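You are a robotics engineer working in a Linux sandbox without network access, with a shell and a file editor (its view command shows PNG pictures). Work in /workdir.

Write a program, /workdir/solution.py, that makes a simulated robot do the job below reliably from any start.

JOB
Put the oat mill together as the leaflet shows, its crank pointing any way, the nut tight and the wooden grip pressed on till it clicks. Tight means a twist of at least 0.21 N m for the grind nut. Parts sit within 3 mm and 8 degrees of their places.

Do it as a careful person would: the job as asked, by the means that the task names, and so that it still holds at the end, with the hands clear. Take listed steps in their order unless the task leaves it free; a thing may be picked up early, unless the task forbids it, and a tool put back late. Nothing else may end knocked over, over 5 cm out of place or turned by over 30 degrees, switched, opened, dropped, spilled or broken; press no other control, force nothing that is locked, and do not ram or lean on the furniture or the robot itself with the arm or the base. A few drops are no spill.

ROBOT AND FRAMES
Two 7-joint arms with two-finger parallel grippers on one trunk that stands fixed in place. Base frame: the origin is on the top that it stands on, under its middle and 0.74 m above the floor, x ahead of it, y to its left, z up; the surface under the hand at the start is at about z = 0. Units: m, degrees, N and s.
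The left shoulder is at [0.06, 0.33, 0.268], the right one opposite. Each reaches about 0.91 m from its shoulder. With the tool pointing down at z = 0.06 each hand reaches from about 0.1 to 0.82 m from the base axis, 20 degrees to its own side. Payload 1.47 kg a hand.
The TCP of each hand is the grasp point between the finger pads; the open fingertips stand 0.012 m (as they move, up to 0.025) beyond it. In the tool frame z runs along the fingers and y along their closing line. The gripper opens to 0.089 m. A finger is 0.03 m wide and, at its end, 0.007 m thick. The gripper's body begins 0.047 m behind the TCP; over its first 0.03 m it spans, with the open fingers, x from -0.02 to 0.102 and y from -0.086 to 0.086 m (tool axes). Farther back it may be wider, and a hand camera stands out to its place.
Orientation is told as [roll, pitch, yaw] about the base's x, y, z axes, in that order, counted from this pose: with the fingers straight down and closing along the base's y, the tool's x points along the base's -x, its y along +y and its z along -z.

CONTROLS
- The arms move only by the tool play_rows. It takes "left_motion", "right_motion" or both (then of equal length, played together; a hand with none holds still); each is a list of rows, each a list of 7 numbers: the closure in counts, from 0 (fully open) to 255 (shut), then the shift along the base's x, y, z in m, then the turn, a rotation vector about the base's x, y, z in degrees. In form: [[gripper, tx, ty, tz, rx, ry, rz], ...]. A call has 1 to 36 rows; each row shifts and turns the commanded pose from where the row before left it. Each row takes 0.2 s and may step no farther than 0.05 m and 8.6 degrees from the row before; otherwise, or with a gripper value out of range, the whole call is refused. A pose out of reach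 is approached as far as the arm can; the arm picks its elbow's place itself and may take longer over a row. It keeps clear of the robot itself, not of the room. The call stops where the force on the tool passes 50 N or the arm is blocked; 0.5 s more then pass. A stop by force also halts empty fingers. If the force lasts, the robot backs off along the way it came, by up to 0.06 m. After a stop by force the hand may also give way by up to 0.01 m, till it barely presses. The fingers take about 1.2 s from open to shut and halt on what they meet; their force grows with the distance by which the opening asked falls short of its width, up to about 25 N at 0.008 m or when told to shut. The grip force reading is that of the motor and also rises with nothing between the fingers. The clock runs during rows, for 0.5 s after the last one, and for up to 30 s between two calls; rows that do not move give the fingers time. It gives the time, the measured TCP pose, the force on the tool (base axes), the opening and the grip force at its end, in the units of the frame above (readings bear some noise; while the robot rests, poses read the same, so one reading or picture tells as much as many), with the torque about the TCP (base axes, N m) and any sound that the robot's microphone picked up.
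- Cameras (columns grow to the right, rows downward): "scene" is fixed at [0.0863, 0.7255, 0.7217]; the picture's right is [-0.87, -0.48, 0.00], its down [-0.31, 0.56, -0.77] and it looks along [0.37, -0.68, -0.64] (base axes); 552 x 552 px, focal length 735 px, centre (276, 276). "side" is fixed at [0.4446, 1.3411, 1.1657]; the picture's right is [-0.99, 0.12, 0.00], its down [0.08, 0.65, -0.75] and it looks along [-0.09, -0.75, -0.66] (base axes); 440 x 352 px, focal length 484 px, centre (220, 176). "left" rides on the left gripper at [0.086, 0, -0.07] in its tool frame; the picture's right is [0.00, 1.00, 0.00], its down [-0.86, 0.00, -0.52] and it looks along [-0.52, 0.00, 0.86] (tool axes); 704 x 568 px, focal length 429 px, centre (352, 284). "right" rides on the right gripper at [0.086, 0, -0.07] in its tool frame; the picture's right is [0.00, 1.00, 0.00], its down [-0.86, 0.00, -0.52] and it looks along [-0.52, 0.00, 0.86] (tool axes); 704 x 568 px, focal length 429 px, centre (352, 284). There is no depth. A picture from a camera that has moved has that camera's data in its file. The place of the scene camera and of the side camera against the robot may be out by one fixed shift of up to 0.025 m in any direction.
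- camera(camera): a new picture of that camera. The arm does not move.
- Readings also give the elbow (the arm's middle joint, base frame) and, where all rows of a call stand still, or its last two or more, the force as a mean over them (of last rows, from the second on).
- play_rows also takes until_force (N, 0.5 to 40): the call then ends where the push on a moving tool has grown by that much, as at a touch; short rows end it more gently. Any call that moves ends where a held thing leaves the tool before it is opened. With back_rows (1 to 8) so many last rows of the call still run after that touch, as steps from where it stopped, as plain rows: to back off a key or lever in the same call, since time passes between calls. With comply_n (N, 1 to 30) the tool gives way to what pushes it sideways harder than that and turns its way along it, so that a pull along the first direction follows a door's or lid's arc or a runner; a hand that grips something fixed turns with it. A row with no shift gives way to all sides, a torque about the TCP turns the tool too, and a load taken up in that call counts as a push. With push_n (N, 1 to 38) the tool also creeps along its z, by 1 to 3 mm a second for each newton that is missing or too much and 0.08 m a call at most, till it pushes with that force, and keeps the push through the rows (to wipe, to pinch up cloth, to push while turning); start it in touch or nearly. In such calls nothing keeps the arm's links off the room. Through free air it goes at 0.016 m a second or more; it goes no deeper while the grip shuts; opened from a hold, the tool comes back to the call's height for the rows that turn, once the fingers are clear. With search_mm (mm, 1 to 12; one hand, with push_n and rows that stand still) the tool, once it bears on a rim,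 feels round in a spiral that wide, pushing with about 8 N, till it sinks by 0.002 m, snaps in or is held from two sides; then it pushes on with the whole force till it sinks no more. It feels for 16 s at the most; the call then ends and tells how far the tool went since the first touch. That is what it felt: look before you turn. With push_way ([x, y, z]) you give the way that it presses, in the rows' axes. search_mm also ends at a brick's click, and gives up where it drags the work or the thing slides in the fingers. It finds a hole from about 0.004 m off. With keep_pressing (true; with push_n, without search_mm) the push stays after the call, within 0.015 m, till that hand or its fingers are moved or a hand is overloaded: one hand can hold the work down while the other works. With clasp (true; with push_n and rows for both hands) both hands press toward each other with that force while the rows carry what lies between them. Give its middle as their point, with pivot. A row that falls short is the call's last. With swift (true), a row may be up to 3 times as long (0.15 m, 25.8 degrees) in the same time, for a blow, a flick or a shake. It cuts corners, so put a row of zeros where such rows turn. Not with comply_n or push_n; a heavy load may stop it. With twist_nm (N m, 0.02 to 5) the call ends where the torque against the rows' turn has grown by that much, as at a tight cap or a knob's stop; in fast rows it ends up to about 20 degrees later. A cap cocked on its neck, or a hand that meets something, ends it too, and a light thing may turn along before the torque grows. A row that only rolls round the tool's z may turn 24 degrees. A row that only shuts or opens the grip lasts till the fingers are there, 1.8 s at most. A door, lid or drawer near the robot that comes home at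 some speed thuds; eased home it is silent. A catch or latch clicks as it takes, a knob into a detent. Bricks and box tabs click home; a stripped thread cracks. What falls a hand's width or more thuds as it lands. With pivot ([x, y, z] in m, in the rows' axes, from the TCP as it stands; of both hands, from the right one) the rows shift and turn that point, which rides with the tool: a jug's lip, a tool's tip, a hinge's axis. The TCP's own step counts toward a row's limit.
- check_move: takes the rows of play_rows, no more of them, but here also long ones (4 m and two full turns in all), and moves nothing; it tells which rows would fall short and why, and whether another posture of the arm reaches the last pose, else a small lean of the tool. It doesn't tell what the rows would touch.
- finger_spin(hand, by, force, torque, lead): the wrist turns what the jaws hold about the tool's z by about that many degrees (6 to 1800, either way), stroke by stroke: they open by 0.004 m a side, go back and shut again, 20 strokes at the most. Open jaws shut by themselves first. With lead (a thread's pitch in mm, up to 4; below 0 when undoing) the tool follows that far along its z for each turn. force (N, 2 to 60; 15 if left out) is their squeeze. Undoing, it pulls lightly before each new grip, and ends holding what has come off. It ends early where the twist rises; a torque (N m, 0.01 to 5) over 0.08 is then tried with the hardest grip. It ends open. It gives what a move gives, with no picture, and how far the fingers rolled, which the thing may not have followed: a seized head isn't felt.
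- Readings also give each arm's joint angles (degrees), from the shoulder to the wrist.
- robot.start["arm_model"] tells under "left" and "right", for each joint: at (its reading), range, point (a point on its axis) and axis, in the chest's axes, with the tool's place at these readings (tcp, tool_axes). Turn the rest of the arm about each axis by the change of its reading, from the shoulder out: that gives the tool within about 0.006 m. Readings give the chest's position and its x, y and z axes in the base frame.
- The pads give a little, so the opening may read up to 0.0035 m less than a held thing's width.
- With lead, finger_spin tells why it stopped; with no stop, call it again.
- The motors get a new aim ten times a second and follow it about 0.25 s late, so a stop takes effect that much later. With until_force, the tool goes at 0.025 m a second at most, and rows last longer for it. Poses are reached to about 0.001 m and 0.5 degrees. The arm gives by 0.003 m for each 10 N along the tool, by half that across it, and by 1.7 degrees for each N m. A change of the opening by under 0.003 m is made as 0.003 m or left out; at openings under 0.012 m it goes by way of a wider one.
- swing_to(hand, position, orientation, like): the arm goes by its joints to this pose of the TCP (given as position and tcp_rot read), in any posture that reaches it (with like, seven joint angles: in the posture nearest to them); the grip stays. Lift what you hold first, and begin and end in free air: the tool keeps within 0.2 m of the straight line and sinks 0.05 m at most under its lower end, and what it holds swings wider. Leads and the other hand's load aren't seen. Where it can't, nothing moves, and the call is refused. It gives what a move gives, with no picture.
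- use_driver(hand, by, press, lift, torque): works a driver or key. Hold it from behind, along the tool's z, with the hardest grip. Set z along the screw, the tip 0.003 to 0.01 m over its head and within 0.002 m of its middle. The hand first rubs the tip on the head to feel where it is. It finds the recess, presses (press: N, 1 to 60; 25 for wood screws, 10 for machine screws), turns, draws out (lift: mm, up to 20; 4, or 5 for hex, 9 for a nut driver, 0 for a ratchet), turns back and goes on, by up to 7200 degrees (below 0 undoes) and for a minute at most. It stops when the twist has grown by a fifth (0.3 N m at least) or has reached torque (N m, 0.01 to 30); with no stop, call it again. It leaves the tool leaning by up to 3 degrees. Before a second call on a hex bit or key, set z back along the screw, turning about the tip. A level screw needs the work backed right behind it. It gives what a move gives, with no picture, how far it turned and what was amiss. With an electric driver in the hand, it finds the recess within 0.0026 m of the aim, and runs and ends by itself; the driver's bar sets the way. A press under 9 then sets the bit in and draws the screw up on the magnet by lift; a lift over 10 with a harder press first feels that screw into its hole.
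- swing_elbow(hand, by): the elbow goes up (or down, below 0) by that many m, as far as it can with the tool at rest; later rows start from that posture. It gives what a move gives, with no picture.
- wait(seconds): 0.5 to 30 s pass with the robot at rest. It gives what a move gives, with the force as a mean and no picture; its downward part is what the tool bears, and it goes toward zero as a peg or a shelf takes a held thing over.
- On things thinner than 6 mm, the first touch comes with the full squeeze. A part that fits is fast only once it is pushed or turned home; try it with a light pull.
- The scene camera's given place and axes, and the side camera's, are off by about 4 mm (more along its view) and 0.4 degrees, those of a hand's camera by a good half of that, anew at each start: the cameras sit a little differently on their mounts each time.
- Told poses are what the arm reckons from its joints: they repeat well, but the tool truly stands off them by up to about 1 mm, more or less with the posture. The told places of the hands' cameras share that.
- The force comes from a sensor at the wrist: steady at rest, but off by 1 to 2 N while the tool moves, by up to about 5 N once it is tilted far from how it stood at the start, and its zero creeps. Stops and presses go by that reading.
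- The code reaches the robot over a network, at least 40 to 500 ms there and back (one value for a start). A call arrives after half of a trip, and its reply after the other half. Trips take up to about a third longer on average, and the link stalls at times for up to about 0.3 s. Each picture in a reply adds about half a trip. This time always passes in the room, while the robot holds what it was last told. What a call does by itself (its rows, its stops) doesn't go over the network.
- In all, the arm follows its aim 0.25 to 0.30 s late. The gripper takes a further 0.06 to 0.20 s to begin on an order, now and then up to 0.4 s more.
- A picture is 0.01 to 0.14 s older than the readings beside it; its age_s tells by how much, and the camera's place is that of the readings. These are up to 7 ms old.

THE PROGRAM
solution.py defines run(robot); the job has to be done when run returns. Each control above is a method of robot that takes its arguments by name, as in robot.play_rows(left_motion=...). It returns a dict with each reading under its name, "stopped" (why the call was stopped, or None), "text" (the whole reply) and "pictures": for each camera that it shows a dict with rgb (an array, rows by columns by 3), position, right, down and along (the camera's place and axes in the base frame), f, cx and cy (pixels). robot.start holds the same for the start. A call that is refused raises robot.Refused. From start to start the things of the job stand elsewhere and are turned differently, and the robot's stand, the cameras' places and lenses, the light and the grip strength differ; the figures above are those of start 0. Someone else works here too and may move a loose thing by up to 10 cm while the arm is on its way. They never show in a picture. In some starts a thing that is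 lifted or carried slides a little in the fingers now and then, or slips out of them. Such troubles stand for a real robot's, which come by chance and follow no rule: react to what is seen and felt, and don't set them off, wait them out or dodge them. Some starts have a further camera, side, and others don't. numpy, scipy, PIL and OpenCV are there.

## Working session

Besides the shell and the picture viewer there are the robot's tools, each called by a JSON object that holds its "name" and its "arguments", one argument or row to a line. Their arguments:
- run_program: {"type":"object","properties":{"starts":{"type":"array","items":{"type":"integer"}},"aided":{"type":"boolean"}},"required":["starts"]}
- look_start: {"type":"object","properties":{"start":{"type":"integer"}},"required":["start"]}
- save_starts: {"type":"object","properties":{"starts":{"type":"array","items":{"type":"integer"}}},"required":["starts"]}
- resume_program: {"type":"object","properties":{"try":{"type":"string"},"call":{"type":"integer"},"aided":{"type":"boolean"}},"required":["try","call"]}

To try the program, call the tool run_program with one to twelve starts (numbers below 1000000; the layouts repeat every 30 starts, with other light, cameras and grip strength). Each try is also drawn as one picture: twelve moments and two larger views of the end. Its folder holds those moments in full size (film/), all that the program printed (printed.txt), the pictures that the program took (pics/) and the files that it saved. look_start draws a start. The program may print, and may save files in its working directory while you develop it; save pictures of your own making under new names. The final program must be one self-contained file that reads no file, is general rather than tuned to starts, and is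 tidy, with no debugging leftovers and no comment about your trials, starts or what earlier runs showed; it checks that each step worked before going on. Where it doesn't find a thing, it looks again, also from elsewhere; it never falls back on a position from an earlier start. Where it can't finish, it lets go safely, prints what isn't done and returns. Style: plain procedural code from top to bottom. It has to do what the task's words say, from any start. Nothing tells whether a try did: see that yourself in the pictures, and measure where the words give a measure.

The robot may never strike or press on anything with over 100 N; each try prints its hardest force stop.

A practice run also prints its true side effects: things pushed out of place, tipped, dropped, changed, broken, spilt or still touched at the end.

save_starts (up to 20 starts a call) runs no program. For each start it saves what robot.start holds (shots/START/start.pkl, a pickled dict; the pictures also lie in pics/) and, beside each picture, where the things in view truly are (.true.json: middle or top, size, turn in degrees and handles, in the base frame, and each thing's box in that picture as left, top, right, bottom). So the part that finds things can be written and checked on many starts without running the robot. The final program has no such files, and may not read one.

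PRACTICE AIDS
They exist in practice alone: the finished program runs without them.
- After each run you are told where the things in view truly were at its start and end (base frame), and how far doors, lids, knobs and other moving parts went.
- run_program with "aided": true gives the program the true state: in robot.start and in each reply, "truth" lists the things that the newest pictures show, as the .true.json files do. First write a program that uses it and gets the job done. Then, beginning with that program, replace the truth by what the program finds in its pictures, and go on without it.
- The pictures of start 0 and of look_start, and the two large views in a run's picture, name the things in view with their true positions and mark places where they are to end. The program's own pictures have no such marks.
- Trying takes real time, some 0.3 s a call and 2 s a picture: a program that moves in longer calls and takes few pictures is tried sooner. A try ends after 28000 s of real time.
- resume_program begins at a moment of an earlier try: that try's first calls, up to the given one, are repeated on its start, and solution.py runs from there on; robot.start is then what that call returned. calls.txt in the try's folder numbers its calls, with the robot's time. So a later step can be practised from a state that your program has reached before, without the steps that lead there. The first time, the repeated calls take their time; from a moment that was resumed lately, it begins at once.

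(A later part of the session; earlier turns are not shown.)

```bash
cd /workdir && cat src/p4_find.py
```

```text
# ---------------------------------------------------------------- finding things

FAINT = 0.38


def table_grey(pictures):
    """The commonest colour in these pictures."""
    samples = np.vstack([picture["features"][picture["fingers"] == 0][::23] for picture in pictures])
    grey = np.median(samples, 0)
    for spread in (25, 15, 10):
        grey = np.median(samples[np.hypot(*(samples - grey)[:, 1:].T) < spread], 0)
    return grey


def colour_support(world, pictures, name, points):
    """For each set of points, how well the pictures show the thing's colour there."""
    mean, spread = COLOURS[name]
    found, total = np.zeros(len(points)), np.zeros(len(points))
    for picture in pictures:
        _, shown, index, _ = pixels_of(world, picture, points)
        off = (picture["features"].reshape(-1, 3)[index] - world["grey"][picture["hand"]] - mean) / spread
        like = 1 / (1 + ((off ** 2).sum(-1) / 3) ** 2)
        like = np.maximum(like, 0.6 * (name in GLEAMING) * picture["glare"].ravel()[index])
        found += (like * shown).sum(1)
        total += shown.sum(1)
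    return found / np.maximum(total, 1)


def enclosed(world, pictures, points, radius):
    """How clearly edges of all directions lie within this radius of each point."""
    found, total = np.zeros(len(points)), np.zeros(len(points))
    for picture in pictures:
        _, shown, index, local = pixels_of(world, picture, points)
        if shown.any():
            size = 2 * int(radius * picture["f"] / np.median(local[shown, 2])) + 5
            maps = edge_maps(picture, 0) * (1 - picture["claimed"])
            sums = [cv2.blur(m.astype(np.float32), (size, size)).ravel()[index] for m in maps]
            found += shown * np.minimum(np.sort(sums, 0)[1] * size / 255, 1)
            total += shown
    return found / np.maximum(total, 1)


def grid(centre, half_x, half_y, step):
    x, y = np.meshgrid(np.arange(-half_x, half_x + 1e-6, step), np.arange(-half_y, half_y + 1e-6, step))
    return np.stack([x.ravel() + centre[0], y.ravel() + centre[1], np.zeros(x.size)], 1)


def outside_board(points, board):
    """Distance of points from a board's edge as seen from above, below zero on it."""
    return (np.abs((points - board[0]) @ board[1][:, :2]) - BOARD_SIZE[:2] / 2).max(-1)


def ground_height(world, points):
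    height = np.zeros(points.shape[:-1])
    for board in world["boards"]:
        height[outside_board(points, board) < -0.002] = BOARD_SIZE[2]
    if "stand" in world["poses"]:
        from_shaft = np.linalg.norm((points - world["poses"]["stand"][0])[..., :2], axis=-1)
        height[from_shaft < PARTS["stand"]["radius"] - 0.002] = 0.017
    return height


def middle_of(name, pose):
    return pose[0] + pose[1][:, 2] * PARTS[name]["height"] / 2


def rims_of(solid):
    """Points round a solid's top and bottom rim."""
    a = np.arange(12) * np.pi / 6
    rim = np.stack([np.cos(a), np.sin(a)], 1) * solid["half"][0] if solid["round"] else \
        np.array([(1, 1), (1, -1), (-1, 1), (-1, -1)]) * solid["half"][:2]
    return solid["centre"] + np.array([(x, y, s * solid["half"][2]) for x, y in rim for s in (-1, 1)]) @ solid["R"].T


def hull_of(name):
    return np.vstack([rims_of(solid) for solid in PARTS[name]["solids"]])


def claim(world, pictures, solids):
    """Marks where these solids show, so that their edges are not taken for those of something else."""
    for picture in pictures:
        picture["claimed"][:] = 0
        for solid in solids:
            pixels, _, _, local = pixels_of(world, picture, rims_of(solid))
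            if local[:, 2].min() > 0.02:
                hull = cv2.convexHull(np.rint(pixels).astype(np.int32))
                cv2.fillConvexPoly(picture["claimed"], hull, 1)
                cv2.polylines(picture["claimed"], [hull], True, 1, 4)


def at_rest(world, name, spots, rotations):
    """The positions of a part that lies with its middle over these spots."""
    positions = (spots - rotations[:, :, 2] * PARTS[name]["height"] / 2) * (1, 1, 0)
    if name != "stand":
        hull = hull_of(name) @ rotations.transpose(0, 2, 1) + positions[:, None]
        positions[:, 2] = (ground_height(world, hull) - hull[..., 2]).max(1)
    return positions


def flesh_of(name):
    """Points in a part's material, where a picture shows its colour."""
    part, a = PARTS[name], np.arange(8) * np.pi / 4
    r = {"sleeve": 0.002, "grip": 0.005}.get(name, part["radius"] * 0.68)
    z = part["height"] * (np.linspace(0.1, 0.8, 8) if name in ("sleeve", "grip") else np.full(8, 0.85))
    return np.stack([r * np.cos(a), r * np.sin(a), z], 1)


def ways_to_lie(world, name, any_way):
    """The rotations that are tried for a part: upright, against a board's edge, or tumbled."""
    slants = [(0, 0)]
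    if name == "grip" or any_way and name != "stand":
        slants += [(180, 0)] + [(90, a) for a in range(0, 360, 15)] + [(t, a) for t in (60, 120) for a in range(0, 360, 30)]
    if any_way and name != "stand":
        slants += [(t, a) for t in (15, 35, 145, 165) for a in range(0, 360, 45)]
    elif name not in ("stand", "sleeve", "crank", "grip"):
        slants += [(t, a) for t in ((9,) if name == "pan" else (14, 28, 45)) for a in range(0, 360, 90)]
    spins = {"crank": range(0, 360, 15 if any_way else 6), "sleeve": (0, 30, 60)}.get(name, (0,))
    return np.array([turn(EZ, a) @ turn(EY, tilt) @ turn(EZ, spin) for tilt, a in slants for spin in spins])


def merit(world, name, pictures, positions, rotations, tolerance):
    edges, views = edge_support(world, pictures, PARTS[name]["form"], positions, rotations, tolerance)
    colour = colour_support(world, pictures, name, flesh_of(name) @ rotations.transpose(0, 2, 1) + positions[:, None])
    return edges * np.minimum(colour * 1.6, 1) * np.interp(views, (0, 0.5, min(len(pictures), 2)), (0, 0.8, 1))


def merit_of(world, name, pictures, pose):
    return merit(world, name, pictures, pose[0][None], pose[1][None], 0.0006)[0]


def best_spin(world, name, pictures, pose):
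    """Turns a square-holed part about its own axis till the square fits."""
    rotations = np.array([pose[1] @ turn(EZ, a) for a in range(-45, 45, 4)])
    support = edge_support(world, pictures, PARTS[name]["form"], np.tile(pose[0], (len(rotations), 1)), rotations, 0.0006)
    return pose[0], rotations[np.argmax(support[0])]


def polish(world, name, pictures, pose, reach=0.003):
    """Fits a loose part; one that is nearly level is taken to stand level if that fits about as well."""
    results = []
    for level in (False, True):
        start, firm = pose, stiffness((0.003, 0.003, 0.001), (4, 4, 4))
        if level:
            pose = results[0][1]
            sign = np.sign(pose[1][2, 2])
            if angle_between(sign * pose[1][:, 2], EZ) > 7:
                break
            R = upright_to(sign * pose[1][:, 2]).T @ pose[1]
            position = at_rest(world, name, middle_of(name, pose)[None], R[None])[0]
            position[2] += 0.01 * round((pose[0][2] - position[2]) / 0.01) * (name == "crank")
            start, firm = (position, R), stiffness((0.003, 0.003, 0.0001), (0.02, 0.02, 4))
        body = {"form": PARTS[name]["form"], "pose": start, "firm": firm, "pictures": pictures}
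        fit(world, [body], [reach] * 2 * (not level) + [0.0018] * 2)
        if PARTS[name]["sides"] == 4:
            body["pose"] = best_spin(world, name, pictures, body["pose"])
        fit(world, [body], [0.0015, 0.001, 0.001])
        results.append((merit_of(world, name, pictures, body["pose"]) + 0.05 * level, body["pose"]))
    return max(results, key=lambda result: result[0])


def search(world, name, pictures, spots, any_way=False):
    """The merit and pose of the best match for a part over these spots."""
    part = PARTS[name]
    others = part_solids(world, name) + world["holders"] * (name not in ("crank", "sleeve"))
    claim(world, pictures, others * (not any_way))
    taken = world["room"] + others + world["false leads"].get(name, [])
    middles = spots + EZ * (ground_height(world, spots) + part["height"] / 2)[:, None]
    spots, middles = (a[clearance(middles[:, None], 0, taken) > 0.002] for a in (spots, middles))
    lying = (0.4, 0.4, 0.4) if any_way else (1, 1, 1)
    promise = colour_support(world, pictures, name, middles[:, None] + (flesh_of(name) - EZ * part["height"] / 2) * lying)
    promise *= enclosed(world, pictures, middles, part["radius"] * 1.3 + 0.004)
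    if part["radius"] > 0.02:
        some = promise > 0.1
        upright = np.tile(np.eye(3), (some.sum(), 1, 1))
        rim = shape(ring(part["radius"], part["height"] / 2, (0, 1), (0, 1), count=24))
        promise[some] += edge_support(world, pictures, rim, middles[some], upright, 0.003)[0] * 3 * promise[some]
    ways = ways_to_lie(world, name, any_way)
    spots = spots[np.argsort(-promise)[:min(np.sum(promise > 0.03), int(np.clip(60000 // len(ways) // (1 + 5 * (name == "crank")), 80, 24 / part["radius"])))]]
    if not len(spots):
        return 0.0, None
    rotations = np.tile(ways, (len(spots), 1, 1))
    positions = at_rest(world, name, np.repeat(spots, len(ways), 0), rotations)
    if name == "crank" and not any_way:
        positions, rotations = np.vstack([positions, positions + 0.01 * EZ]), np.vstack([rotations, rotations])
    rough = merit(world, name, pictures, positions, rotations, 0.002)
    results = []
    while len(results) < 7 and rough.max() > 0.15:
        k = np.argmax(rough)
        results.append(polish(world, name, pictures, (positions[k], rotations[k])))
        alike = (rotations[:, :, 2] @ rotations[k, :, 2] > 0.9) | (len(results) > 2)
        rough[alike & (np.linalg.norm(positions - positions[k], axis=1) < 0.011)] = 0
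    claim(world, pictures, [])
    world["dbg"] = [(round(m, 2), middle_of(name, p).round(3)) for m, p in results]  #DBG
    return max(results, key=lambda result: result[0], default=(0.0, None))


def on_shaft(world, name):
    position = world["poses"][name][0]
    return name != "stand" and np.linalg.norm((position - seat_of(world, name)[0])[:2]) < 0.012 and position[2] > 0.012


def seat_of(world, name, yaw=0.0):
    """A part's pose in the mill."""
    below = world["poses"]["stand"][0] if name != "grip" else compose(world["poses"]["crank"], (CRANK_PIN, np.eye(3)))[0]
    return below * (1, 1, 0) + EZ * PARTS[name]["seat"], turn(EZ, yaw)


def search_shaft(world, name, pictures):
    """The merit and pose of the best match for a part that sits on the mill, at its seat or caught above it."""
    seat = seat_of(world, name)[0]
    heights = np.arange(-0.002, SHAFT_TIP + 0.001 - seat[2], 0.001)
    yaws = np.arange(0, 360 / PARTS[name]["sides"], 4) if PARTS[name]["sides"] else [0]
    positions = np.repeat(seat + heights[:, None] * EZ, len(yaws), 0)
    rotations = np.tile([turn(EZ, yaw) for yaw in yaws], (len(heights), 1, 1))
    k = np.argmax(merit(world, name, pictures, positions, rotations, 0.001))
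    body = {"form": PARTS[name]["form"], "pose": (positions[k], rotations[k]), "pictures": pictures,
            "firm": stiffness((0.0003, 0.0003, 0.002), (0.3, 0.3, 3))}
    fit(world, [body], [0.002, 0.0015, 0.001])
    return merit_of(world, name, pictures, body["pose"]), body["pose"]


def find_flat(world, name, form, inner, pictures, spots, yaws):
    """Finds a board or the leaflet, which stand on the table; inner are points of its colour."""
    colour = colour_support(world, pictures, name, spots[:, None] + inner)
    best = np.argsort(-colour)[:1200]
    rotations = np.tile([turn(EZ, yaw) for yaw in yaws], (len(best), 1, 1))
    positions = np.repeat(spots[best], len(yaws), 0)
    support, views = edge_support(world, pictures, form, positions, rotations, 0.005)
    support *= np.repeat(colour[best], len(yaws)) * np.clip(views, 0, 1)
    k = np.argmax(support)
    log("flat", name, support[k], positions[k])  #DBG
    body = {"form": form, "pose": (positions[k], rotations[k]), "pictures": pictures,
            "firm": stiffness((0.01, 0.01, 0.0001), (0.02, 0.02, 3))}
    fit(world, [body], [0.008, 0.008, 0.005])
    return body if support[k] > 0.15 else None


def find_cloth(world, pictures, spots):
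    """Low drums that cover the cloth."""
    teal = colour_support(world, pictures, "cloth", (spots + 0.015 * EZ)[:, None]) > 0.55
    high = colour_support(world, pictures, "cloth", (spots + 0.05 * EZ)[:, None]) > 0.55
    return [tube(spot, np.eye(3), 0.012, 0.1 if tall else 0.04) for spot, tall in zip(spots[teal], high[teal])]


def fixed_solids():
    """The table and the robot's own stand."""
    return [block((0.3, 0, -0.5), np.eye(3), (3, 3, 1)), tube((0, 0, 0.05), np.eye(3), 0.08, 0.13),
            tube((-0.085, 0, 0.45), upright_to(np.array([-0.24, 0, 1.0])), 0.03, 0.75),
            block((-0.15, 0, 0.85), np.eye(3), (0.2, 0.2, 0.2))] + \
        [tube((0.06, y, 0), np.eye(3), 0.066, 0.03) for y in (-0.33, 0.33)]


def part_solids(world, *but):
    return [solid for name, pose in world["poses"].items() if name not in but
            for solid in placed(PARTS[name]["solids"], pose)]


def solids_of(world, *but):
    """Everything that is to be kept clear of, except the parts named."""
    return world["room"] + world["holders"] + part_solids(world, *but)


def read_room(world, pictures):
    """Finds the boards, the leaflet and the cloth, and how the cameras sit on the hands."""
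    every = pictures["left"] + pictures["right"]
    world["grey"] = {hand: table_grey(pictures[hand]) for hand in HANDS}
    boards = [find_flat(world, "board", BOARD, grid((0, 0), 0.1, 0.1, 0.05) + 0.01 * EZ, pictures[hand],
                        grid((0.35, -0.28 * SIDE[hand]), 0.16, 0.24, 0.007), range(-18, 19, 3)) for hand in HANDS]
    if None in boards:
        return False
    fit(world, boards, [0.006, 0.006, 0.004, 0.003, 0.002, 0.002], calibrate=True)
    world["boards"], world["evidence"] = [board["pose"] for board in boards], boards
    middle = np.mean([position for position, _ in world["boards"]], 0)
    paper = np.array([y * EY + up * LEAFLET_SLOPE for y in np.linspace(-0.2, 0.2, 21) for up in (0.006, 0.03)])
    leaflet = find_flat(world, "leaflet", LEAFLET, paper, every, grid(middle + 0.16 * EX, 0.05, 0.15, 0.005), (-3, 0, 3))
    if leaflet is None:
        return False
    sheet = block(LEAFLET_SLOPE * 0.164 + np.cross(EY, LEAFLET_SLOPE) * 0.05, upright_to(LEAFLET_SLOPE), (0.1, 0.43, 0.34))
    wall_x, wall_y = leaflet["pose"][0][0] + 0.19, world["boards"][1][0][1] - 0.33
    world["room"] = fixed_solids() + placed([sheet], leaflet["pose"], 0.002) + [
        block((wall_x + 0.5, 0, 0.5), np.eye(3), (1, 3, 2)), block((0.3, wall_y - 0.5, 0.5), np.eye(3), (3, 1, 2)),
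        block((wall_x + 0.25, 0, 1.2), np.eye(3), (1, 3, 1))]
    world["room"] += [block(position + 0.005 * EZ, R, BOARD_SIZE) for position, R in world["boards"]]
    world["holders"] = placed(HOLDERS, world["boards"][1])
    world["cloth"] = find_cloth(world, every, grid(middle, 0.3, 0.6, 0.018))
    world["leaflet"] = leaflet["pose"]  #DBG
    return True
```

```bash
cd /workdir && sed -n 1,260p src/p5_handle.py
```

```text
# ---------------------------------------------------------------- looking round

OPEN_HAND = hand_spheres(FULL_OPENING)
SURVEY_VIEWS = ((0.33, -0.14, -90), (0.44, -0.28, 180), (0.33, -0.40, 90))


def go(robot, world, hand, routes, costs, balls, solids):
    """Swings to the beginning of the best route; gives its index, or None if there is none."""
    for _ in range(2):
        planned = plan(world, hand, routes, costs, balls, solids)
        if planned is None:
            return None
        world["parked"].discard(hand)
        if swing(robot, world, hand, planned[2]):
            return planned[1]
        check_hold(world)
    return None


def go_to_view(robot, world, hand, x, y, yaw, solids, height=0.42):
    """Puts the hand's camera over this place, looking down; y and yaw count as for the right hand."""
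    rotations = [tool_rotation(SIDE[hand] * (yaw + off), 18) for off in (0, -10, 10, -25, 25)]
    routes = [[(np.array([x, SIDE[hand] * y, height]) - R @ CAMERA_ON_TOOL, R)] for R in rotations]
    return go(robot, world, hand, routes, np.array([0, 0, 0, 0.5, 0.5]), OPEN_HAND, solids) is not None


def park(robot, world, hand):
    """Takes an empty hand up and to its own side."""
    if hand not in world["parked"]:
        if world["closure"][hand]:
            set_fingers(robot, world, hand, FULL_OPENING)
        if go_to_view(robot, world, hand, *SURVEY_VIEWS[2], solids_of(world)):
            world["parked"].add(hand)


def survey(robot, world, hand, solids, aside=0.0):
    """Pictures of this hand's half of the table from three sides."""
    pictures = []
    for x, y, yaw in SURVEY_VIEWS:
        if go_to_view(robot, world, hand, x - abs(aside), y + aside, yaw, solids):
            pictures.append(take_picture(robot, world, hand))
    world["parked"].add(hand)
    return pictures


def table_spots(world):
    middle = np.mean([position for position, _ in world["boards"]], 0)
    return grid((0.33, middle[1]), 0.28, 0.56, 0.004)


def look_round(robot, world):
    """Finds the room, the stand and the parts."""
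    unknown_room = fixed_solids() + [
        block((0.3, 0, 0.09), np.eye(3), (2, 2, 0.18)), block((0.75, 0, 0.1), np.eye(3), (0.35, 2, 0.36)),
        block((0.3, -1.0, 0.5), np.eye(3), (3, 1, 2)), block((1.15, 0, 0.5), np.eye(3), (1, 3, 2)),
        block((0.9, 0, 1.2), np.eye(3), (1, 3, 1))]
    pictures = {hand: [] for hand in HANDS}
    for aside in (0.0, 0.05):
        for hand in HANDS:
            pictures[hand] += survey(robot, world, hand, unknown_room, aside)
        if all(pictures.values()) and read_room(world, pictures):
            break
    else:
        raise Trouble("the parts boards are not found")
    every = pictures["left"] + pictures["right"]
    for name in ("stand", "pan", "hopper", "runner", "bed", "crank", "sleeve", "nut", "collar", "grip"):
        score, pose = search(world, name, every, table_spots(world))
        log("survey", name, world["dbg"][:3], pose and pose[0], pose and pose[1][:, 2])  #DBG
        if score > FAINT:
            world["poses"][name] = pose
            note_evidence(world, name, every, score)
    calibrate(world)
    if "stand" not in world["poses"]:
        find_again(robot, world, "stand")


def note_evidence(world, name, pictures, score):
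    """Keeps clear pictures of a part that stands level, for working out how the cameras sit."""
    pose = world["poses"][name]
    if score > 0.7 and pose[1][2, 2] > 0.9999 and len(world["evidence"]) < 22:
        world["evidence"].append({"form": PARTS[name]["form"], "pose": pose, "pictures": pictures,
                                  "firm": stiffness((0.005, 0.005, 0.0001), (0.02, 0.02, 4))})


def calibrate(world):
    fit(world, world["evidence"], [0.002, 0.0015, 0.001], calibrate=True)
    for body in world["evidence"]:
        for picture in body["pictures"]:
            picture["cache"].clear()
    log("  mounts", [(world["mount"][h][0] * 1000, np.degrees(rotvec(world["mount"][h][1]))) for h in HANDS])  #DBG


def search_any_way(world, name, pictures, spots):
    """Looks for a part lying as usual, then on the shaft, then tumbled."""
    best = search(world, name, pictures, spots)
    if name != "stand" and "stand" in world["poses"]:
        best = max(best, search_shaft(world, name, pictures), key=lambda result: result[0])
    if best[0] < 0.62:
        score, pose = search(world, name, pictures, spots, any_way=True)
        best = max(best, (score - 0.06, pose), key=lambda result: result[0])
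    return best


def find_again(robot, world, name):
    """Surveys the table anew for a part that is not where it was."""
    last = world["poses"].pop(name, None)
    first = "left" if (last[0][1] > 0 if last else name in ("pan", "bed", "runner")) else "right"
    best = (0.0, None)
    for aside in (0.0, 0.06):
        for hand in (first, other_hand(first)):
            park(robot, world, other_hand(hand))
            pictures = survey(robot, world, hand, solids_of(world) + [block((0.3, 0, 0), np.eye(3), (2, 2, 0.2))], aside)
            best = max(best, search_any_way(world, name, pictures, table_spots(world)), key=lambda result: result[0])
            log("find again", name, hand, best)  #DBG
            if best[0] > 0.55:
                break
        if best[0] > FAINT:
            world["poses"][name] = best[1]
            return
    raise Trouble("the %s is not found" % PARTS[name]["title"])


def look_at(world, name, pictures):
    """Brings a loose part's pose up to date from close pictures; tells how well it fits."""
    known = world["poses"][name]
    for picture in pictures:
        picture["hidden by"] = []
    if on_shaft(world, name):
        score, pose = search_shaft(world, name, pictures)
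    else:
        score, pose = polish(world, name, pictures, known)
        if score < 0.7:
            near = search(world, name, pictures, grid(middle_of(name, known), 0.012, 0.012, 0.003))
            score, pose = max((score, pose), near, key=lambda result: result[0])
    if score < 0.5:
        wide = search_any_way(world, name, pictures, grid(middle_of(name, known), 0.13, 0.13, 0.004))
        score, pose = max((score, pose), wide, key=lambda result: result[0])
    if pose is not None:  #DBG
        log("  look at", name, round(score, 2), pose[0] * 1000, pose[1][:, 2], round(heading(pose[1][:, 0]), 1), "moved", (middle_of(name, pose) - middle_of(name, known)) * 1000)  #DBG
        show(world, pictures[-1:], PARTS[name]["form"], pose, name)  #DBG
    if score > FAINT:
        world["poses"][name] = pose
    return score


# ---------------------------------------------------------------- picking up and setting down

def width_of(name):
    return 2 * PARTS[name]["held"][0]


def gape_for(name):
    return width_of(name) + 0.018


def holds_of(name):
    """Ways to hold a part: the tool's pose in the part's frame, the lean from the part's axis, and a cost."""
    _, low, high = PARTS[name]["held"]
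    tip, line_of_touch = fingertip(width_of(name)), np.linspace(low, high, 25) - (low + high) / 2
    holds = []
    for lean in (*range(-180, -30, 10), *range(-30, 40, 5), *range(40, 180, 10)):
        R = tool_rotation(0, lean)
        for x in (-0.009, -0.005, 0, 0.005, 0.009):
            for depth in (-0.001, 0.001, 0.0028, 0.0045, 0.007, 0.01, 0.014):
                touch = np.array([x, 0, tip - depth]) + line_of_touch[:, None] * R[2]
                bite = np.mean((np.abs(touch[:, 0]) < 0.014) & (touch[:, 2] < tip - 0.0005)) * (high - low)
                if bite > 0.003:
                    cost = 0.008 / bite + abs(x) * 40 + abs(depth - 0.01) * 25
                    holds.append(((EZ * (low + high) / 2 - R @ (x, 0, tip - depth), R), lean, cost))
    return holds


def room_for(tools, balls, solids):
    return hand_clearance(np.array([p for p, _ in tools]), np.array([R for _, R in tools]), balls, solids)


def fitting_costs(world, name, holds):
    """What it costs to put the part into the mill with each hold; infinite where that won't do."""
    stack = [solid for below in world["mill"] for solid in placed(PARTS[below]["solids"][:3 if below != "crank" else 1],
                                                                  world["poses"][below])]
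    seat = seat_of(world, name)
    room = room_for([compose(seat, hold) for hold, _, _ in holds], hand_spheres(width_of(name) + 0.008),
                    stack if name != "grip" else placed(PARTS["crank"]["solids"], world["poses"]["crank"]))
    leans = np.array([lean for _, lean, _ in holds])
    least, most = {"nut": (0, 0), "grip": (-10, 10), "sleeve": (-20, 30), "collar": (-35, 50)}.get(name, (-35, 40))
    fine = (room > 0.0015) & (leans >= least) & (leans <= most)
    if name == "nut":
        fine &= np.array([abs(hold[0][0]) < 0.001 for hold, _, _ in holds])
    return np.where(fine, np.maximum(leans / 40, -leans / 20) + np.maximum(0.005 - room, 0) * 300, np.inf)


def setting_tilts(name, holds, upside_down):
    """For each hold, the best tilt at which the part can be let go on the table, and what that costs."""
    costs, tilts = np.full(len(holds), np.inf), np.zeros(len(holds))
    choices = [(tilt, 2.5 + (tilt / 9) ** 2) for tilt in (0, -6, 6, -12, 12, -18, 18)]
    choices += [(s * tilt, 7 + ((tilt - 90) / 15) ** 2) for s in (-1, 1) for tilt in (75, 90, 100, 110)] * upside_down
    for tilt, cost in choices:
        R = turn(EY, tilt)
        pose = (-EZ * (hull_of(name) @ R[2]).min(), R)
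        room = room_for([compose(pose, hold) for hold, _, _ in holds], hand_spheres(width_of(name)), fixed_solids()[:1])
        leans = np.array([wrap(lean + tilt) for _, lean, _ in holds])
        total = cost + ((leans - 8) / 45) ** 4 + np.where((room > 0.0012) & (leans > -45) & (leans < 62), 0, np.inf)
        tilts[total < costs], costs = tilt, np.minimum(costs, total)
    return tilts, costs


def way_up(R):
    """The direction nearest to the vertical in which open fingers come away from what is between them."""
    return unit(EZ - R[:, 1] * R[2, 1])


def grasps_for(world, name):
    """Tool poses that take the part where it lies, with their costs, and whether each can put it straight into the mill."""
    pose, holds = world["poses"][name], holds_of(name)
    fitting = fitting_costs(world, name, holds)
    setting = setting_tilts(name, holds, bool(pose[1][2, 2] < -0.35))[1]
    if name == "nut" and pose[1][2, 2] < 0.9999:
        fitting[:] = np.inf
    turns = {"sleeve": range(0, 360, 90), "crank": (0, 180)}.get(name, range(0, 360, 15))
    options = []
    for spin in turns:
        frame = compose(pose, (np.zeros(3), turn(EZ, spin)))
        for (hold, lean, cost), fit_cost, set_cost in zip(holds, fitting, setting):
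            tool = compose(frame, hold)
            if min(fit_cost, set_cost) < np.inf and tool[1][2, 2] < -0.45 and abs(tool[1][2, 1]) < 0.45:
                cost += min(fit_cost, set_cost) + abs(tool[1][2, 1]) * 2 + max(tool[1][2, 2] + 0.85, 0) * 3
                options.append({"tool": tool, "cost": cost, "direct": fit_cost <= set_cost, "kind": (spin, lean)})
    if not options:
        return []
    tools, others = [option["tool"] for option in options], solids_of(world, name)
    gaping = hand_spheres(gape_for(name))
    floors = [solid for solid in others if solid["centre"][2] + solid["half"][2] < 0.0101]
    shut = room_for(tools, hand_spheres(width_of(name)), others)
    options, shut = [option for option, room in zip(options, shut) if room > 0.0012], shut[shut > 0.0012]
    if not options:
        return []
    tools = [option["tool"] for option in options]
    around = [solid for solid in solids_of(world) if not any(solid is floor for floor in floors)]
    room = np.min([room_for([shifted(tool, way_up(tool[1]) * up) for tool in tools], gaping, around)
                   for up in (0, 0.012, 0.025, 0.045, 0.07)], 0)
    low = np.minimum(shut, room_for(tools, gaping, floors))
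    soft = room_for(tools, gaping, world["cloth"])
    best = {}
    for option, free, above_floor, from_cloth in zip(options, room, low, soft):
        option["cost"] += max(0.006 - free, 0) * 400 + max(0.0025 - above_floor, 0) * 250 + max(0.005 - from_cloth, 0) * 120
        if free > 0.001 and above_floor > 0.0012 and option["cost"] < best.get(option["kind"], {"cost": np.inf})["cost"]:
            best[option["kind"]] = option
    return list(best.values())


def lift_for(world, name):
    """How far a part is raised straight up before the arm swings."""
    return SHAFT_TIP + 0.015 - world["poses"][name][0][2] if on_shaft(world, name) else 0.085


def go_over(robot, world, name):
    """Brings the better hand over the part; gives that hand and the grasp that it has in view."""
    grasps = grasps_for(world, name)
    if not grasps:
        return None
```

```bash
cd /workdir && sed -n 260,500p src/p5_handle.py; cat src/p6_job.py; cat off.py
```

```text
        return None
    lift = max(lift_for(world, name), 0.06)
    routes = [[shifted(grasp["tool"], way_up(grasp["tool"][1]) * up) for up in (lift, lift / 2, 0)] for grasp in grasps]
    costs, solids = np.array([grasp["cost"] for grasp in grasps]), solids_of(world)
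    near = "left" if world["poses"][name][0][1] > 0 else "right"
    choice = None
    for hand, handicap in ((near, 0.0), (other_hand(near), 1.5)):
        if choice is None or choice[0] > costs.min() + handicap + 2.5:
            park(robot, world, other_hand(hand))
            planned = plan(world, hand, routes, costs + handicap, OPEN_HAND, solids)
            if planned and (choice is None or planned[0] < choice[0]):
                choice = (*planned, hand)
    if choice is None:
        return None
    _, index, path, hand = choice
    log(" grasp", name, hand, grasps[index]["kind"], "direct", grasps[index]["direct"], round(grasps[index]["cost"], 2), "of", len(grasps))  #DBG
    if world["closure"][hand]:
        set_fingers(robot, world, hand, FULL_OPENING)
    world["parked"].discard(hand)
    path = joint_path(world, hand, path[-1], OPEN_HAND, solids)
    return (hand, grasps[index]) if path and swing(robot, world, hand, path) else None


def same_grasp(world, name, grasp):
    """The grasp that is most like a planned one, now that the part is known better; None if there is none."""
    best, least = None, np.inf
    for other in grasps_for(world, name):
        change = difference(other["tool"], grasp["tool"])
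        shift, spin = np.linalg.norm(change[:3]), np.degrees(np.linalg.norm(change[3:]))
        if shift < 0.02 and spin < 17 and other["cost"] < grasp["cost"] + 1.5 and other["cost"] + spin / 12 < least:
            best, least = other, other["cost"] + spin / 12
    return best


def over(grasp, up):
    return shifted(grasp["tool"], way_up(grasp["tool"][1]) * up)


def reach_round(robot, world, name):
    """Brings open fingers round a part, looking on the way; gives the hand and the grasp, or None to begin again."""
    arrived = go_over(robot, world, name)
    if arrived is None:
        raise Trouble("the %s is out of reach" % PARTS[name]["title"])
    hand, grasp = arrived
    pictures = [take_picture(robot, world, hand)]
    if look_at(world, name, pictures) < FAINT:
        find_again(robot, world, name)
        return None
    grasp = same_grasp(world, name, grasp)
    if grasp is None:
        return None
    world["closure"][hand] = closure_for(gape_for(name))
    stop = move(robot, world, hand, over(grasp, 0.04), 0.012)
    pictures.append(take_picture(robot, world, hand))
    score = look_at(world, name, pictures)
    if not stop and min(merit_of(world, name, [picture], world["poses"][name]) for picture in pictures) > 0.6 * score > 0.2:
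        note_evidence(world, name, pictures, score)
        calibrate(world)
        world["poses"][name] = polish(world, name, pictures, world["poses"][name], 0.001)[1] \
            if not on_shaft(world, name) else world["poses"][name]
        grasp = same_grasp(world, name, grasp)
        if grasp and not move(robot, world, hand, over(grasp, 0.03), 0.012):
            stop = move(robot, world, hand, over(grasp, 0.003), 0.004, until_force=6) or \
                move(robot, world, hand, grasp["tool"])
            last = take_picture(robot, world, hand)
            shown = merit(world, name, [last], *(a[None] for a in world["poses"][name]), 0.0015)[0]
            log("  at grasp", stop, round(shown, 2), force_on(world, hand))  #DBG
            show(world, [last], PARTS[name]["form"], world["poses"][name], name + "_at")  #DBG
            if not stop and shown > 0.5 * score:
                return hand, grasp
    rise(robot, world, hand, 0.06)
    return None


def rise(robot, world, hand, height):
    tool = world["aim"][hand]
    move(robot, world, hand, shifted(tool, (way_up(tool[1]) if world["held"] is None else EZ) * height), 0.012)


def check_hold(world):
    held = world["held"]
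    if held and abs(opening_of(world, held["hand"]) - width_of(held["name"]) + 0.001) > 0.0045:
        raise Trouble("the %s is not in the fingers" % PARTS[held["name"]]["title"])


def pick_up(robot, world, name):
    """Takes a part and lifts it; tells whether this hold can put it into the mill."""
    for _ in range(6):
        reached = reach_round(robot, world, name)
        if reached:
            break
    else:
        raise Trouble("the %s can't be taken" % PARTS[name]["title"])
    hand, grasp = reached
    lift = lift_for(world, name)
    set_fingers(robot, world, hand, 0)
    position, R = compose(invert(tool_pose(world, hand)), world["poses"][name])
    axis = unit(R[:, 2] * (1, 0, 1))
    middle = middle_of(name, (position, R)) * (1, 0, 1)
    R = turn(np.cross(R[:, 2], axis) + 1e-9, angle_between(R[:, 2], axis)) @ R
    world["held"] = {"name": name, "hand": hand, "pose": (middle - axis * PARTS[name]["height"] / 2, R)}
    log("  closed", opening_of(world, hand), force_on(world, hand), "hold", world["held"]["pose"][0] * 1000, "was y", position[1] * 1000)  #DBG
    check_hold(world)
    move(robot, world, hand, shifted(world["aim"][hand], EZ * 0.02), 0.005)
    rise(robot, world, hand, lift - 0.02)
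    log("  lifted", opening_of(world, hand), force_on(world, hand))  #DBG
    check_hold(world)
    return grasp["direct"]


def in_tool_frame(picture):
    return dict(picture, told=compose(invert(picture["tool"]), picture["told"]), tool=(np.zeros(3), np.eye(3)))


def look_in_hand(world, pictures):
    """Measures how the held part sits in the fingers."""
    held = world["held"]
    name, (position, R) = held["name"], held["pose"]
    form, pictures = PARTS[name]["form"], [dict(in_tool_frame(picture), **{"hidden by": []}) for picture in pictures]
    pivot = position + R[:, 2] * np.mean(PARTS[name]["held"][1:])
    slides = np.array([(x, z, pitch) for x in np.arange(-0.01, 0.0101, 0.002) for z in np.arange(-0.008, 0.0161, 0.002)
                       for pitch in range(-42, 43, 6)])
    turns = from_rotvec(np.radians(slides[:, 2:]) * EY)
    positions = pivot + turns @ (position - pivot) + slides[:, :1] * EX + slides[:, 1:2] * EZ
    support = edge_support(world, pictures[-1:], form, positions, turns @ R, 0.001)[0]
    k = np.argmax(support - np.linalg.norm(slides * (8, 8, 0.002), axis=1))
    about = np.stack([np.cross(EY, R[:, 2]), EY, R[:, 2]], 1)
    results = []
    for start, loose in (((position, R), 1), ((positions[k], turns[k] @ R), 5)):
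        body = {"form": form, "pose": start, "pictures": pictures,
                "firm": stiffness((0.0005 * loose, 0.0002, 0.0002 * loose), (0.1, 0.5 * loose, 2), about)}
        fit(world, [body], [0.002, 0.002])
        if PARTS[name]["sides"] == 4 and name != "sleeve":
            body["pose"] = best_spin(world, name, pictures, body["pose"])
        fit(world, [body], [0.0012, 0.0008, 0.0008])
        score = edge_support(world, pictures, form, body["pose"][0][None], body["pose"][1][None], 0.0003)[0][0]
        results.append((score + 0.04 * (loose == 1), body["pose"]))
        log("  in hand", loose, round(score, 2), (body["pose"][0] - position) * 1000, np.degrees(rotvec(body["pose"][1] @ R.T)))  #DBG
    score, held["pose"] = max(results, key=lambda result: result[0])
    show(world, pictures[-1:], form, held["pose"], name + "_hand")  #DBG
    return score


def tool_for(world, pose):
    """The tool's pose that puts the held part there."""
    return compose(pose, invert(world["held"]["pose"]))


def held_pose(world):
    return compose(tool_pose(world, world["held"]["hand"]), world["held"]["pose"])


def loaded_hand(world):
    """Spheres that cover the hand and what it holds."""
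    held = world["held"]
    points = hull_of(held["name"]) @ held["pose"][1].T + held["pose"][0]
    return np.vstack([hand_spheres(width_of(held["name"])), np.column_stack([points, np.full(len(points), 0.004)])])


def present_hold(world):
    """The held part's hold in the terms of holds_of, and the turn of the part about its axis in it."""
    position, R = invert(world["held"]["pose"])
    spin = turn(EZ, heading(R[:, 1]) - 90)
    position, R = spin.T @ position, spin.T @ R
    return ((position, R), math.degrees(math.atan2(R[2, 0], -R[0, 0])), 0.0), spin


def free_spots(world, name):
    """Level places with room round them, and what each costs."""
    hand = world["held"]["hand"]
    spots = grid((0.33, -0.2 * SIDE[hand]), 0.12, 0.22, 0.02)
    reach = np.linalg.norm(hull_of(name)[:, :2], axis=1).max()
    tall = [solid for solid in solids_of(world, name) + world["cloth"] if solid["centre"][2] + solid["half"][2] > 0.0101]
    room = clearance((spots + 0.018 * EZ)[:, None], reach, tall)
    edge = np.min([np.abs(outside_board(spots, board)) for board in world["boards"]], 0) - reach
    from_shoulder = np.linalg.norm((spots - world["model"][hand]["point"][0])[:, :2], axis=1)
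    costs = np.maximum(0.07 - room, 0) * 30 + np.maximum(0.03 - edge, 0) * 40 + np.abs(from_shoulder - 0.34) * 4
    costs[(room < 0.012) | (edge < 0.004)] = np.inf
    chosen = []
    while len(chosen) < 7 and costs.min() < np.inf:
        k = np.argmin(costs)
        chosen.append((spots[k], costs[k]))
        costs[np.linalg.norm(spots - spots[k], axis=1) < 0.05] = np.inf
    return chosen


def lower(robot, world, hand, depth, step, force):
    """Goes straight down till it is that deep or meets something; tells whether it did meet something."""
    count = max(1, math.ceil(depth / step))
    stop = play(robot, world, hand, [[world["closure"][hand], 0, 0, -float(depth) / count, 0, 0, 0]] * count, until_force=force)
    log("    lower", round(depth, 4), stop, force_on(world, hand), world["held"] and held_pose(world)[0] * 1000)  #DBG
    check_hold(world)
    return bool(stop)


def let_go(robot, world, height, margin=0.014):
    """Opens the fingers and takes the hand straight up."""
    held = world["held"]
    world["poses"][held["name"]] = held_pose(world)
    set_fingers(robot, world, held["hand"], width_of(held["name"]) + margin)
    world["held"] = None
    rise(robot, world, held["hand"], height)


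def set_down(robot, world):
    """Stands the held part on a free place, as upright as the hold allows."""
    name, hand = world["held"]["name"], world["held"]["hand"]
    look_in_hand(world, [take_picture(robot, world, hand)])
    hold, spin = present_hold(world)
    tilts, cost = setting_tilts(name, [hold], bool(abs(hold[1]) > 70))
    tilt = tilts[0] if cost[0] < np.inf else np.clip(hold[1], -20, 35) - hold[1]
    routes, costs, solids = [], [], solids_of(world, name)
    for spot, spot_cost in free_spots(world, name):
        rotations = np.array([turn(EZ, yaw) @ turn(EY, tilt) @ spin.T for yaw in range(0, 360, 30)])
        tools = [tool_for(world, pose) for pose in zip(at_rest(world, name, np.tile(spot, (12, 1)), rotations), rotations)]
        room = np.min([room_for([shifted(tool, EZ * up) for tool in tools], hand_spheres(gape_for(name)), solids)
                       for up in (0.002, 0.03, 0.06)], 0)
        routes += [[shifted(tool, EZ * up) for up in (0.07, 0.035, 0)] for tool, free in zip(tools, room) if free > 0]
        costs += [spot_cost] * int(np.sum(room > 0))
    log(" set down", name, "lean", round(hold[1]), "tilt", tilt, len(routes))  #DBG
    index = go(robot, world, hand, routes, np.array(costs), loaded_hand(world), solids) if routes else None
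    if index is None:
        raise Trouble("there is no place for the %s" % PARTS[name]["title"])
    check_hold(world)
    move(robot, world, hand, shifted(routes[index][-1], EZ * 0.025), 0.015)
    lower(robot, world, hand, 0.02, 0.004, 5) or lower(robot, world, hand, 0.009, 0.001, 3)
    let_go(robot, world, 0.07, 0.018)
    position, R = world["poses"][name]
    rested = upright_to(R[:, 2]).T @ R if R[2, 2] > 0.8 else R
    world["poses"][name] = at_rest(world, name, middle_of(name, (position, R))[None], rested[None])[0], rested
    look_at(world, name, [take_picture(robot, world, hand)])


# ---------------------------------------------------------------- putting the parts on

def target_of(name):
    """The part whose top a part goes over, and the height at which they meet."""
    if name in ("runner", "hopper", "crank"):
        return "sleeve", 0.14
    return {"pan": ("stand", 0.055), "grip": ("crank", 0.152)}.get(name, ("stand", SHAFT_TIP))


def look_at_mill(world, name, pictures):
    """Measures where the held part has to go; tells how far the mill stands from where it was thought."""
    base = "pan" if "pan" in world["mill"] else "stand"
    form, (position, R) = PARTS[base]["form"], world["poses"][base]
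    for picture in pictures:
        picture["hidden by"] = placed(PARTS[name]["solids"], compose(picture["tool"], world["held"]["pose"]), 0.002) + \
            [solid for below in world["mill"] for solid in placed(PARTS[below]["solids"], world["poses"][below])]
    spots = grid(position, 0.11, 0.11, 0.003) + EZ * position[2]
    support, views = edge_support(world, pictures, form, spots, np.tile(R, (len(spots), 1, 1)), 0.002)
    support *= np.minimum(views / len(pictures) / 0.5, 1)
    k = np.argmax(support - 0.1 * (np.linalg.norm(spots - position, axis=1) > 0.003))
    body = {"form": form, "pose": (spots[k], R), "pictures": pictures, "firm": stiffness((0.005, 0.005, 0.0003), 0.02)}
    fit(world, [body], [0.003, 0.002, 0.0015, 0.001])
    moved = (body["pose"][0] - position) * (1, 1, 0)
    log("  mill", round(support[k], 2), moved * 1000, body["pose"][0][2] * 1000)  #DBG
    if support[k] < 0.25:
        raise Trouble("the mill is not where it was")
    for below in world["mill"]:
        world["poses"][below] = shifted(world["poses"][below], moved)
    return np.linalg.norm(moved)


def aim_for(world, name, pictures):
    """The point, and for a square the turn, at which the held part has to enter."""
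    target, _ = target_of(name)
    body = {"form": PARTS[target]["form"], "pose": world["poses"][target], "pictures": pictures,
            "firm": stiffness((0.002, 0.002, 0.0005), (0.02, 0.02, 3))}
    if target == "sleeve":
        body["form"] = SLEEVE_TOP
        body["pose"] = best_spin(world, "sleeve", pictures, body["pose"])
    elif target == "crank":
        rotations = np.array([turn(EZ, yaw) for yaw in range(0, 360, 2)])
        support = merit(world, "crank", pictures, np.tile(body["pose"][0], (180, 1)), rotations, 0.0015)
        body["pose"] = body["pose"][0], rotations[np.argmax(support)]
    elif name != "pan":
        body["form"] = SHAFT
    fit(world, [body], [0.002, 0.0015, 0.001, 0.0007])
    support = edge_support(world, pictures, body["form"], body["pose"][0][None], body["pose"][1][None], 0.0004)[0][0]
    log("  aim", target, round(support, 2), body["pose"][0] * 1000, (body["pose"][0] - world["poses"][target][0]) * 1000, round(heading(body["pose"][1][:, 0]), 1), round(heading(world["poses"][target][1][:, 0]), 1))  #DBG
    show(world, pictures, body["form"], body["pose"], name + "_aim")  #DBG
    world["poses"][target] = body["pose"][0] * (1, 1, 0) + EZ * world["poses"][target][0][2], body["pose"][1]
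    point = compose(body["pose"], (CRANK_PIN, np.eye(3)))[0] if target == "crank" else body["pose"][0]
    return point * (1, 1, 0), heading(body["pose"][1][:, 0])


def fitting_route(world, name, yaw):
    """The tool's poses for two looks at the mill, over it and at the seat."""
    seat = seat_of(world, name, yaw)
    high = tool_for(world, shifted(seat, EZ * (SHAFT_TIP + 0.014 - seat[0][2])))
    back, side = unit(high[1][:, 0] * (-1, -1, 0)) * (PARTS[name]["radius"] + 0.028), high[1][:, 1] * 0.033
    down = tool_for(world, seat)
    return [shifted(high, back + side), shifted(high, back - side), high, shifted(down, (high[0] - down[0]) / 2), down]


def go_to_mill(robot, world, name):
    """Carries the held part over the mill and measures both; gives the part's pose at the height of the table."""
    hand = world["held"]["hand"]
    for _ in range(4):
        square = target_of(name)[0] == "sleeve"
        yaws = heading(world["poses"]["sleeve"][1][:, 0]) + np.arange(0, 360, 90) if square else np.arange(0, 360, 15)
        routes, solids = [fitting_route(world, name, yaw) for yaw in yaws], solids_of(world, name)
        room = np.min([room_for([route[k] for route in routes], hand_spheres(width_of(name) + 0.006), solids)
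                       for k in range(5)], 0)
        log("  fitting room", room.max().round(4), "lean", round(present_hold(world)[0][1], 1))  #DBG
        fine = np.flatnonzero(room > 0.0005)
        index = go(robot, world, hand, [routes[k] for k in fine], np.maximum(0.004 - room[fine], 0) * 300,
                   loaded_hand(world), solids) if len(fine) else None
        if index is None:
            raise Trouble("the %s can't be put on with this hold" % PARTS[name]["title"])
        route, yaw = routes[fine[index]], yaws[fine[index]]
        check_hold(world)
        pictures = [take_picture(robot, world, hand)]
        move(robot, world, hand, route[1], 0.02)
        check_hold(world)
        pictures.append(take_picture(robot, world, hand))
        before, seat = world["held"]["pose"], seat_of(world, name)[0]
        look_in_hand(world, pictures)
        slid = difference(world["held"]["pose"], before)
        if look_at_mill(world, name, pictures) < 0.012 and np.linalg.norm(slid * (1, 1, 1, 0.06, 0.06, 0.06)) < 0.006:
            point, facing = aim_for(world, name, pictures)
            if square:
                yaw = facing + 90 * round(wrap(heading(held_pose(world)[1][:, 0]) - facing) / 90)
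            if np.linalg.norm((point - seat)[:2]) < 0.015:
                return point, turn(EZ, yaw)
    raise Trouble("the %s can't be lined up" % PARTS[name]["title"])


def feel_in(robot, world, hand, width, push):
    """Lets the tool feel for the hole."""
    play(robot, world, hand, [[world["closure"][hand], 0, 0, 0, 0, 0, 0]] * 2, push_n=push, search_mm=width,
         push_way=[0, 0, -1])
    log("    search", world["reading"]["text"][:400], held_pose(world)[0] * 1000)  #DBG
    check_hold(world)


def height_of_held(world):
    return held_pose(world)[0][2]


def thread_on(robot, world, name, aim):
    """Lowers the held part over the shaft to its seat; tells whether it got there."""
    hand, seat, entry = world["held"]["hand"], PARTS[name]["seat"], target_of(name)[1]
    move(robot, world, hand, tool_for(world, shifted(aim, EZ * (SHAFT_TIP + 0.012))), 0.02)
    if entry < SHAFT_TIP:
        move(robot, world, hand, tool_for(world, shifted(aim, EZ * (SHAFT_TIP + 0.005))))
        if lower(robot, world, hand, height_of_held(world) - entry - 0.006, 0.004, 5):
            return False
    move(robot, world, hand, tool_for(world, shifted(aim, EZ * (entry + 0.003))))
    if lower(robot, world, hand, min(0.011, entry + 0.003 - seat), 0.001, 3.5) and height_of_held(world) > seat + 0.003:
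        feel_in(robot, world, hand, 3, 9)
        if height_of_held(world) > entry - 0.003:
            return False
    for _ in range(3):
        if height_of_held(world) > seat + 0.005:
            lower(robot, world, hand, height_of_held(world) - seat - 0.004, 0.003, 7)
        if height_of_held(world) < seat + 0.008:
            lower(robot, world, hand, height_of_held(world) - seat + 0.002, 0.001, 3.5)
        if height_of_held(world) < seat + 0.002:
            return True
    return False


def put_on(robot, world, name):
    hand = world["held"]["hand"]
    for _ in range(3):
        if thread_on(robot, world, name, go_to_mill(robot, world, name)):
            let_go(robot, world, SHAFT_TIP + 0.025 - PARTS[name]["seat"])
            return
        rise(robot, world, hand, SHAFT_TIP + 0.015 - height_of_held(world))
    raise Trouble("the %s does not go on" % PARTS[name]["title"])


def run(robot):
    world = new_world(robot)
    look_round(robot, world)
    for name in ORDER[:7]:
        log("=====", name, "t", world["reading"]["t"])  #DBG
        while not pick_up(robot, world, name):
            set_down(robot, world)
        hand = world["held"]["hand"]
        put_on(robot, world, name)
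        look_at(world, name, [take_picture(robot, world, hand)])
        world["mill"].append(name)
        world["poses"][name] = seat_of(world, name, heading(world["poses"][name][1][:, 0]))
        pickle.dump({k: v for k, v in world.items() if k not in ("evidence", "reading")}, open("world_%s.pkl" % name, "wb"))  #DBG
import sys,glob,pickle
import os
FILES=[f for f in ('p0_head.py','p1_arm.py','p2_shapes.py','p3_vision.py','p4_find.py','p5_handle.py','p6_job.py') if os.path.exists('/workdir/src/'+f)]
src=''.join(open('/workdir/src/'+f).read() for f in FILES)
open('/tmp/all_src.py','w').write(src)
exec(compile(src,'/tmp/all_src.py','exec'))
from mont import mont
def log(*a): print(*a)
np.set_printoptions(precision=4,suppress=True,linewidth=200)
def LP(f):
    p=pickle.load(open(f,'rb')); q=new_picture(p,p['hand'],p['tool'],p['opening']); q['truth']=p['truth']; q['raw']=p['rgb']; q['name']=f; return q
def draw(world,pic,form,pose,im=None,M=None,col=(255,0,0)):
    s=project_shape(world,pic,form,pose[0][None],pose[1][None])
    M=np.array([[1,0,0],[0,1,0.]]) if M is None else M
    for p,ww,nn in zip(s['pixels'][0],s['weights'][0],s['normals'][0]):
        if ww>0.05:
            q=M@[*p,1];t=np.array([nn[1],-nn[0]])*1.5*max(1,M[0,0]**.5)
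            cv2.line(im,tuple(((q-t)*16).astype(int).tolist()),tuple(((q+t)*16).astype(int).tolist()),col,1,cv2.LINE_AA,4)
def overlay(world,pic,form,pose,half=None,size=400,others=()):
    s=project_shape(world,pic,form,pose[0][None],pose[1][None])
    px=s['pixels'][0][s['all'][0]>0]
    lo,hi=px.min(0),px.max(0);c=(lo+hi)/2;half=half or max(hi-lo)/2*1.25+8
    k=size/(2*half)
    M=np.array([[k,0,-k*(c[0]-half)],[0,k,-k*(c[1]-half)]])
    im=cv2.warpAffine(pic['raw'][:,:,::-1],M,(size,size),flags=cv2.INTER_CUBIC)
    draw(world,pic,form,pose,im,M)
    for f,p in others: draw(world,pic,f,p,im,M,(0,200,0))
    return im
SURVEYS=['runs/006_start12','runs/006_start23','runs/007_start20']+sorted(glob.glob('runs/008_*'))
def truth_of(pics):
    T={}
    for p in pics:
        for t in p['truth'] or []: T[t['name']+(str(len(t['size'])and t['foot_top_z'][1]>0.02) if 'board' in t['name'] else '')]=t
    return T
```

{"name": "run_program", "arguments": {
  "starts": [7]
}}

```text
start 7: the program crashed; ended at 54 s after 25 calls; force stops 0; side effects: none; picture: runs/011_start7/film.png
truly, at the start (base frame, m): mill stand middle [0.436, 0.001, 0.085], turned -4.0 degrees; flour pan middle [0.433, 0.24, 0.023], turned -170.0 degrees; grey bed stone middle [0.241, 0.278, 0.009], turned 1.0 degrees; square drive sleeve middle [0.467, -0.336, 0.044], turned -82.0 degrees; beige runner stone middle [0.318, 0.305, 0.021], turned -90.0 degrees; copper hopper middle [0.298, -0.355, 0.026], turned -10.0 degrees; black crank middle [0.45, -0.216, 0.033], turned -82.0 degrees; white collar middle [0.298, -0.217, 0.015], turned -25.0 degrees; grind nut middle [0.241, -0.24, 0.008], turned 77.0 degrees; wooden grip middle [0.4, -0.273, 0.023], turned 85.0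 degrees; parts board middle [0.383, -0.277, 0.013], turned -82.0 degrees; parts board middle [0.393, 0.275, 0.005], turned -90.0 degrees; oat mill leaflet middle [0.637, -0.027, 0.133], turned -90.0 degrees
truly, at the end (base frame, m): mill stand middle [0.436, 0.001, 0.085], turned -4.0 degrees; flour pan middle [0.434, 0.239, 0.023], turned -168.0 degrees; grey bed stone middle [0.241, 0.278, 0.009], turned 1.0 degrees; square drive sleeve middle [0.467, -0.336, 0.044], turned -82.0 degrees; beige runner stone middle [0.318, 0.305, 0.021], turned -90.0 degrees; copper hopper middle [0.298, -0.355, 0.026], turned -10.0 degrees; black crank middle [0.45, -0.216, 0.033], turned -82.0 degrees; white collar middle [0.298, -0.217, 0.015], turned -25.0 degrees; grind nut middle [0.241, -0.24, 0.008], turned 77.0 degrees; wooden grip middle [0.4, -0.273, 0.023], turned 85.0 degrees; parts board middle [0.393, 0.275, 0.005], turned -90.0 degrees; oat mill leaflet middle [0.637, -0.027, 0.133], turned -90.0 degrees; parts board middle [0.383, -0.277, 0.013], turned -82.0 degrees; teal washcloth middle [0.355, -0.48, 0.023], its own corners [[0.35, -0.489, 0.003], [0.463, -0.502, 0.005], [0.404, -0.533, 0.036], [0.226, -0.507, 0.003]], 26% lying open; dark wooden tray middle [0.333, 0.36, -0.215], turned -90.0 degrees; parts board middle [0.603, 0.3, -0.225], turned -90.0 degrees
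Traceback (most recent call last):
  File "solution.py", line 1720, in run
    while not pick_up(robot, world, name):
              ~~~~~~~^^^^^^^^^^^^^^^^^^^^
  File "solution.py", line 1447, in pick_up
    check_hold(world)
    ~~~~~~~~~~^^^^^^^
  File "solution.py", line 1423, in check_hold
    raise Trouble("the %s is not in the fingers" % PARTS[held["name"]]["title"])
<run_path>.Trouble: the flour pan is not in the fingers
```

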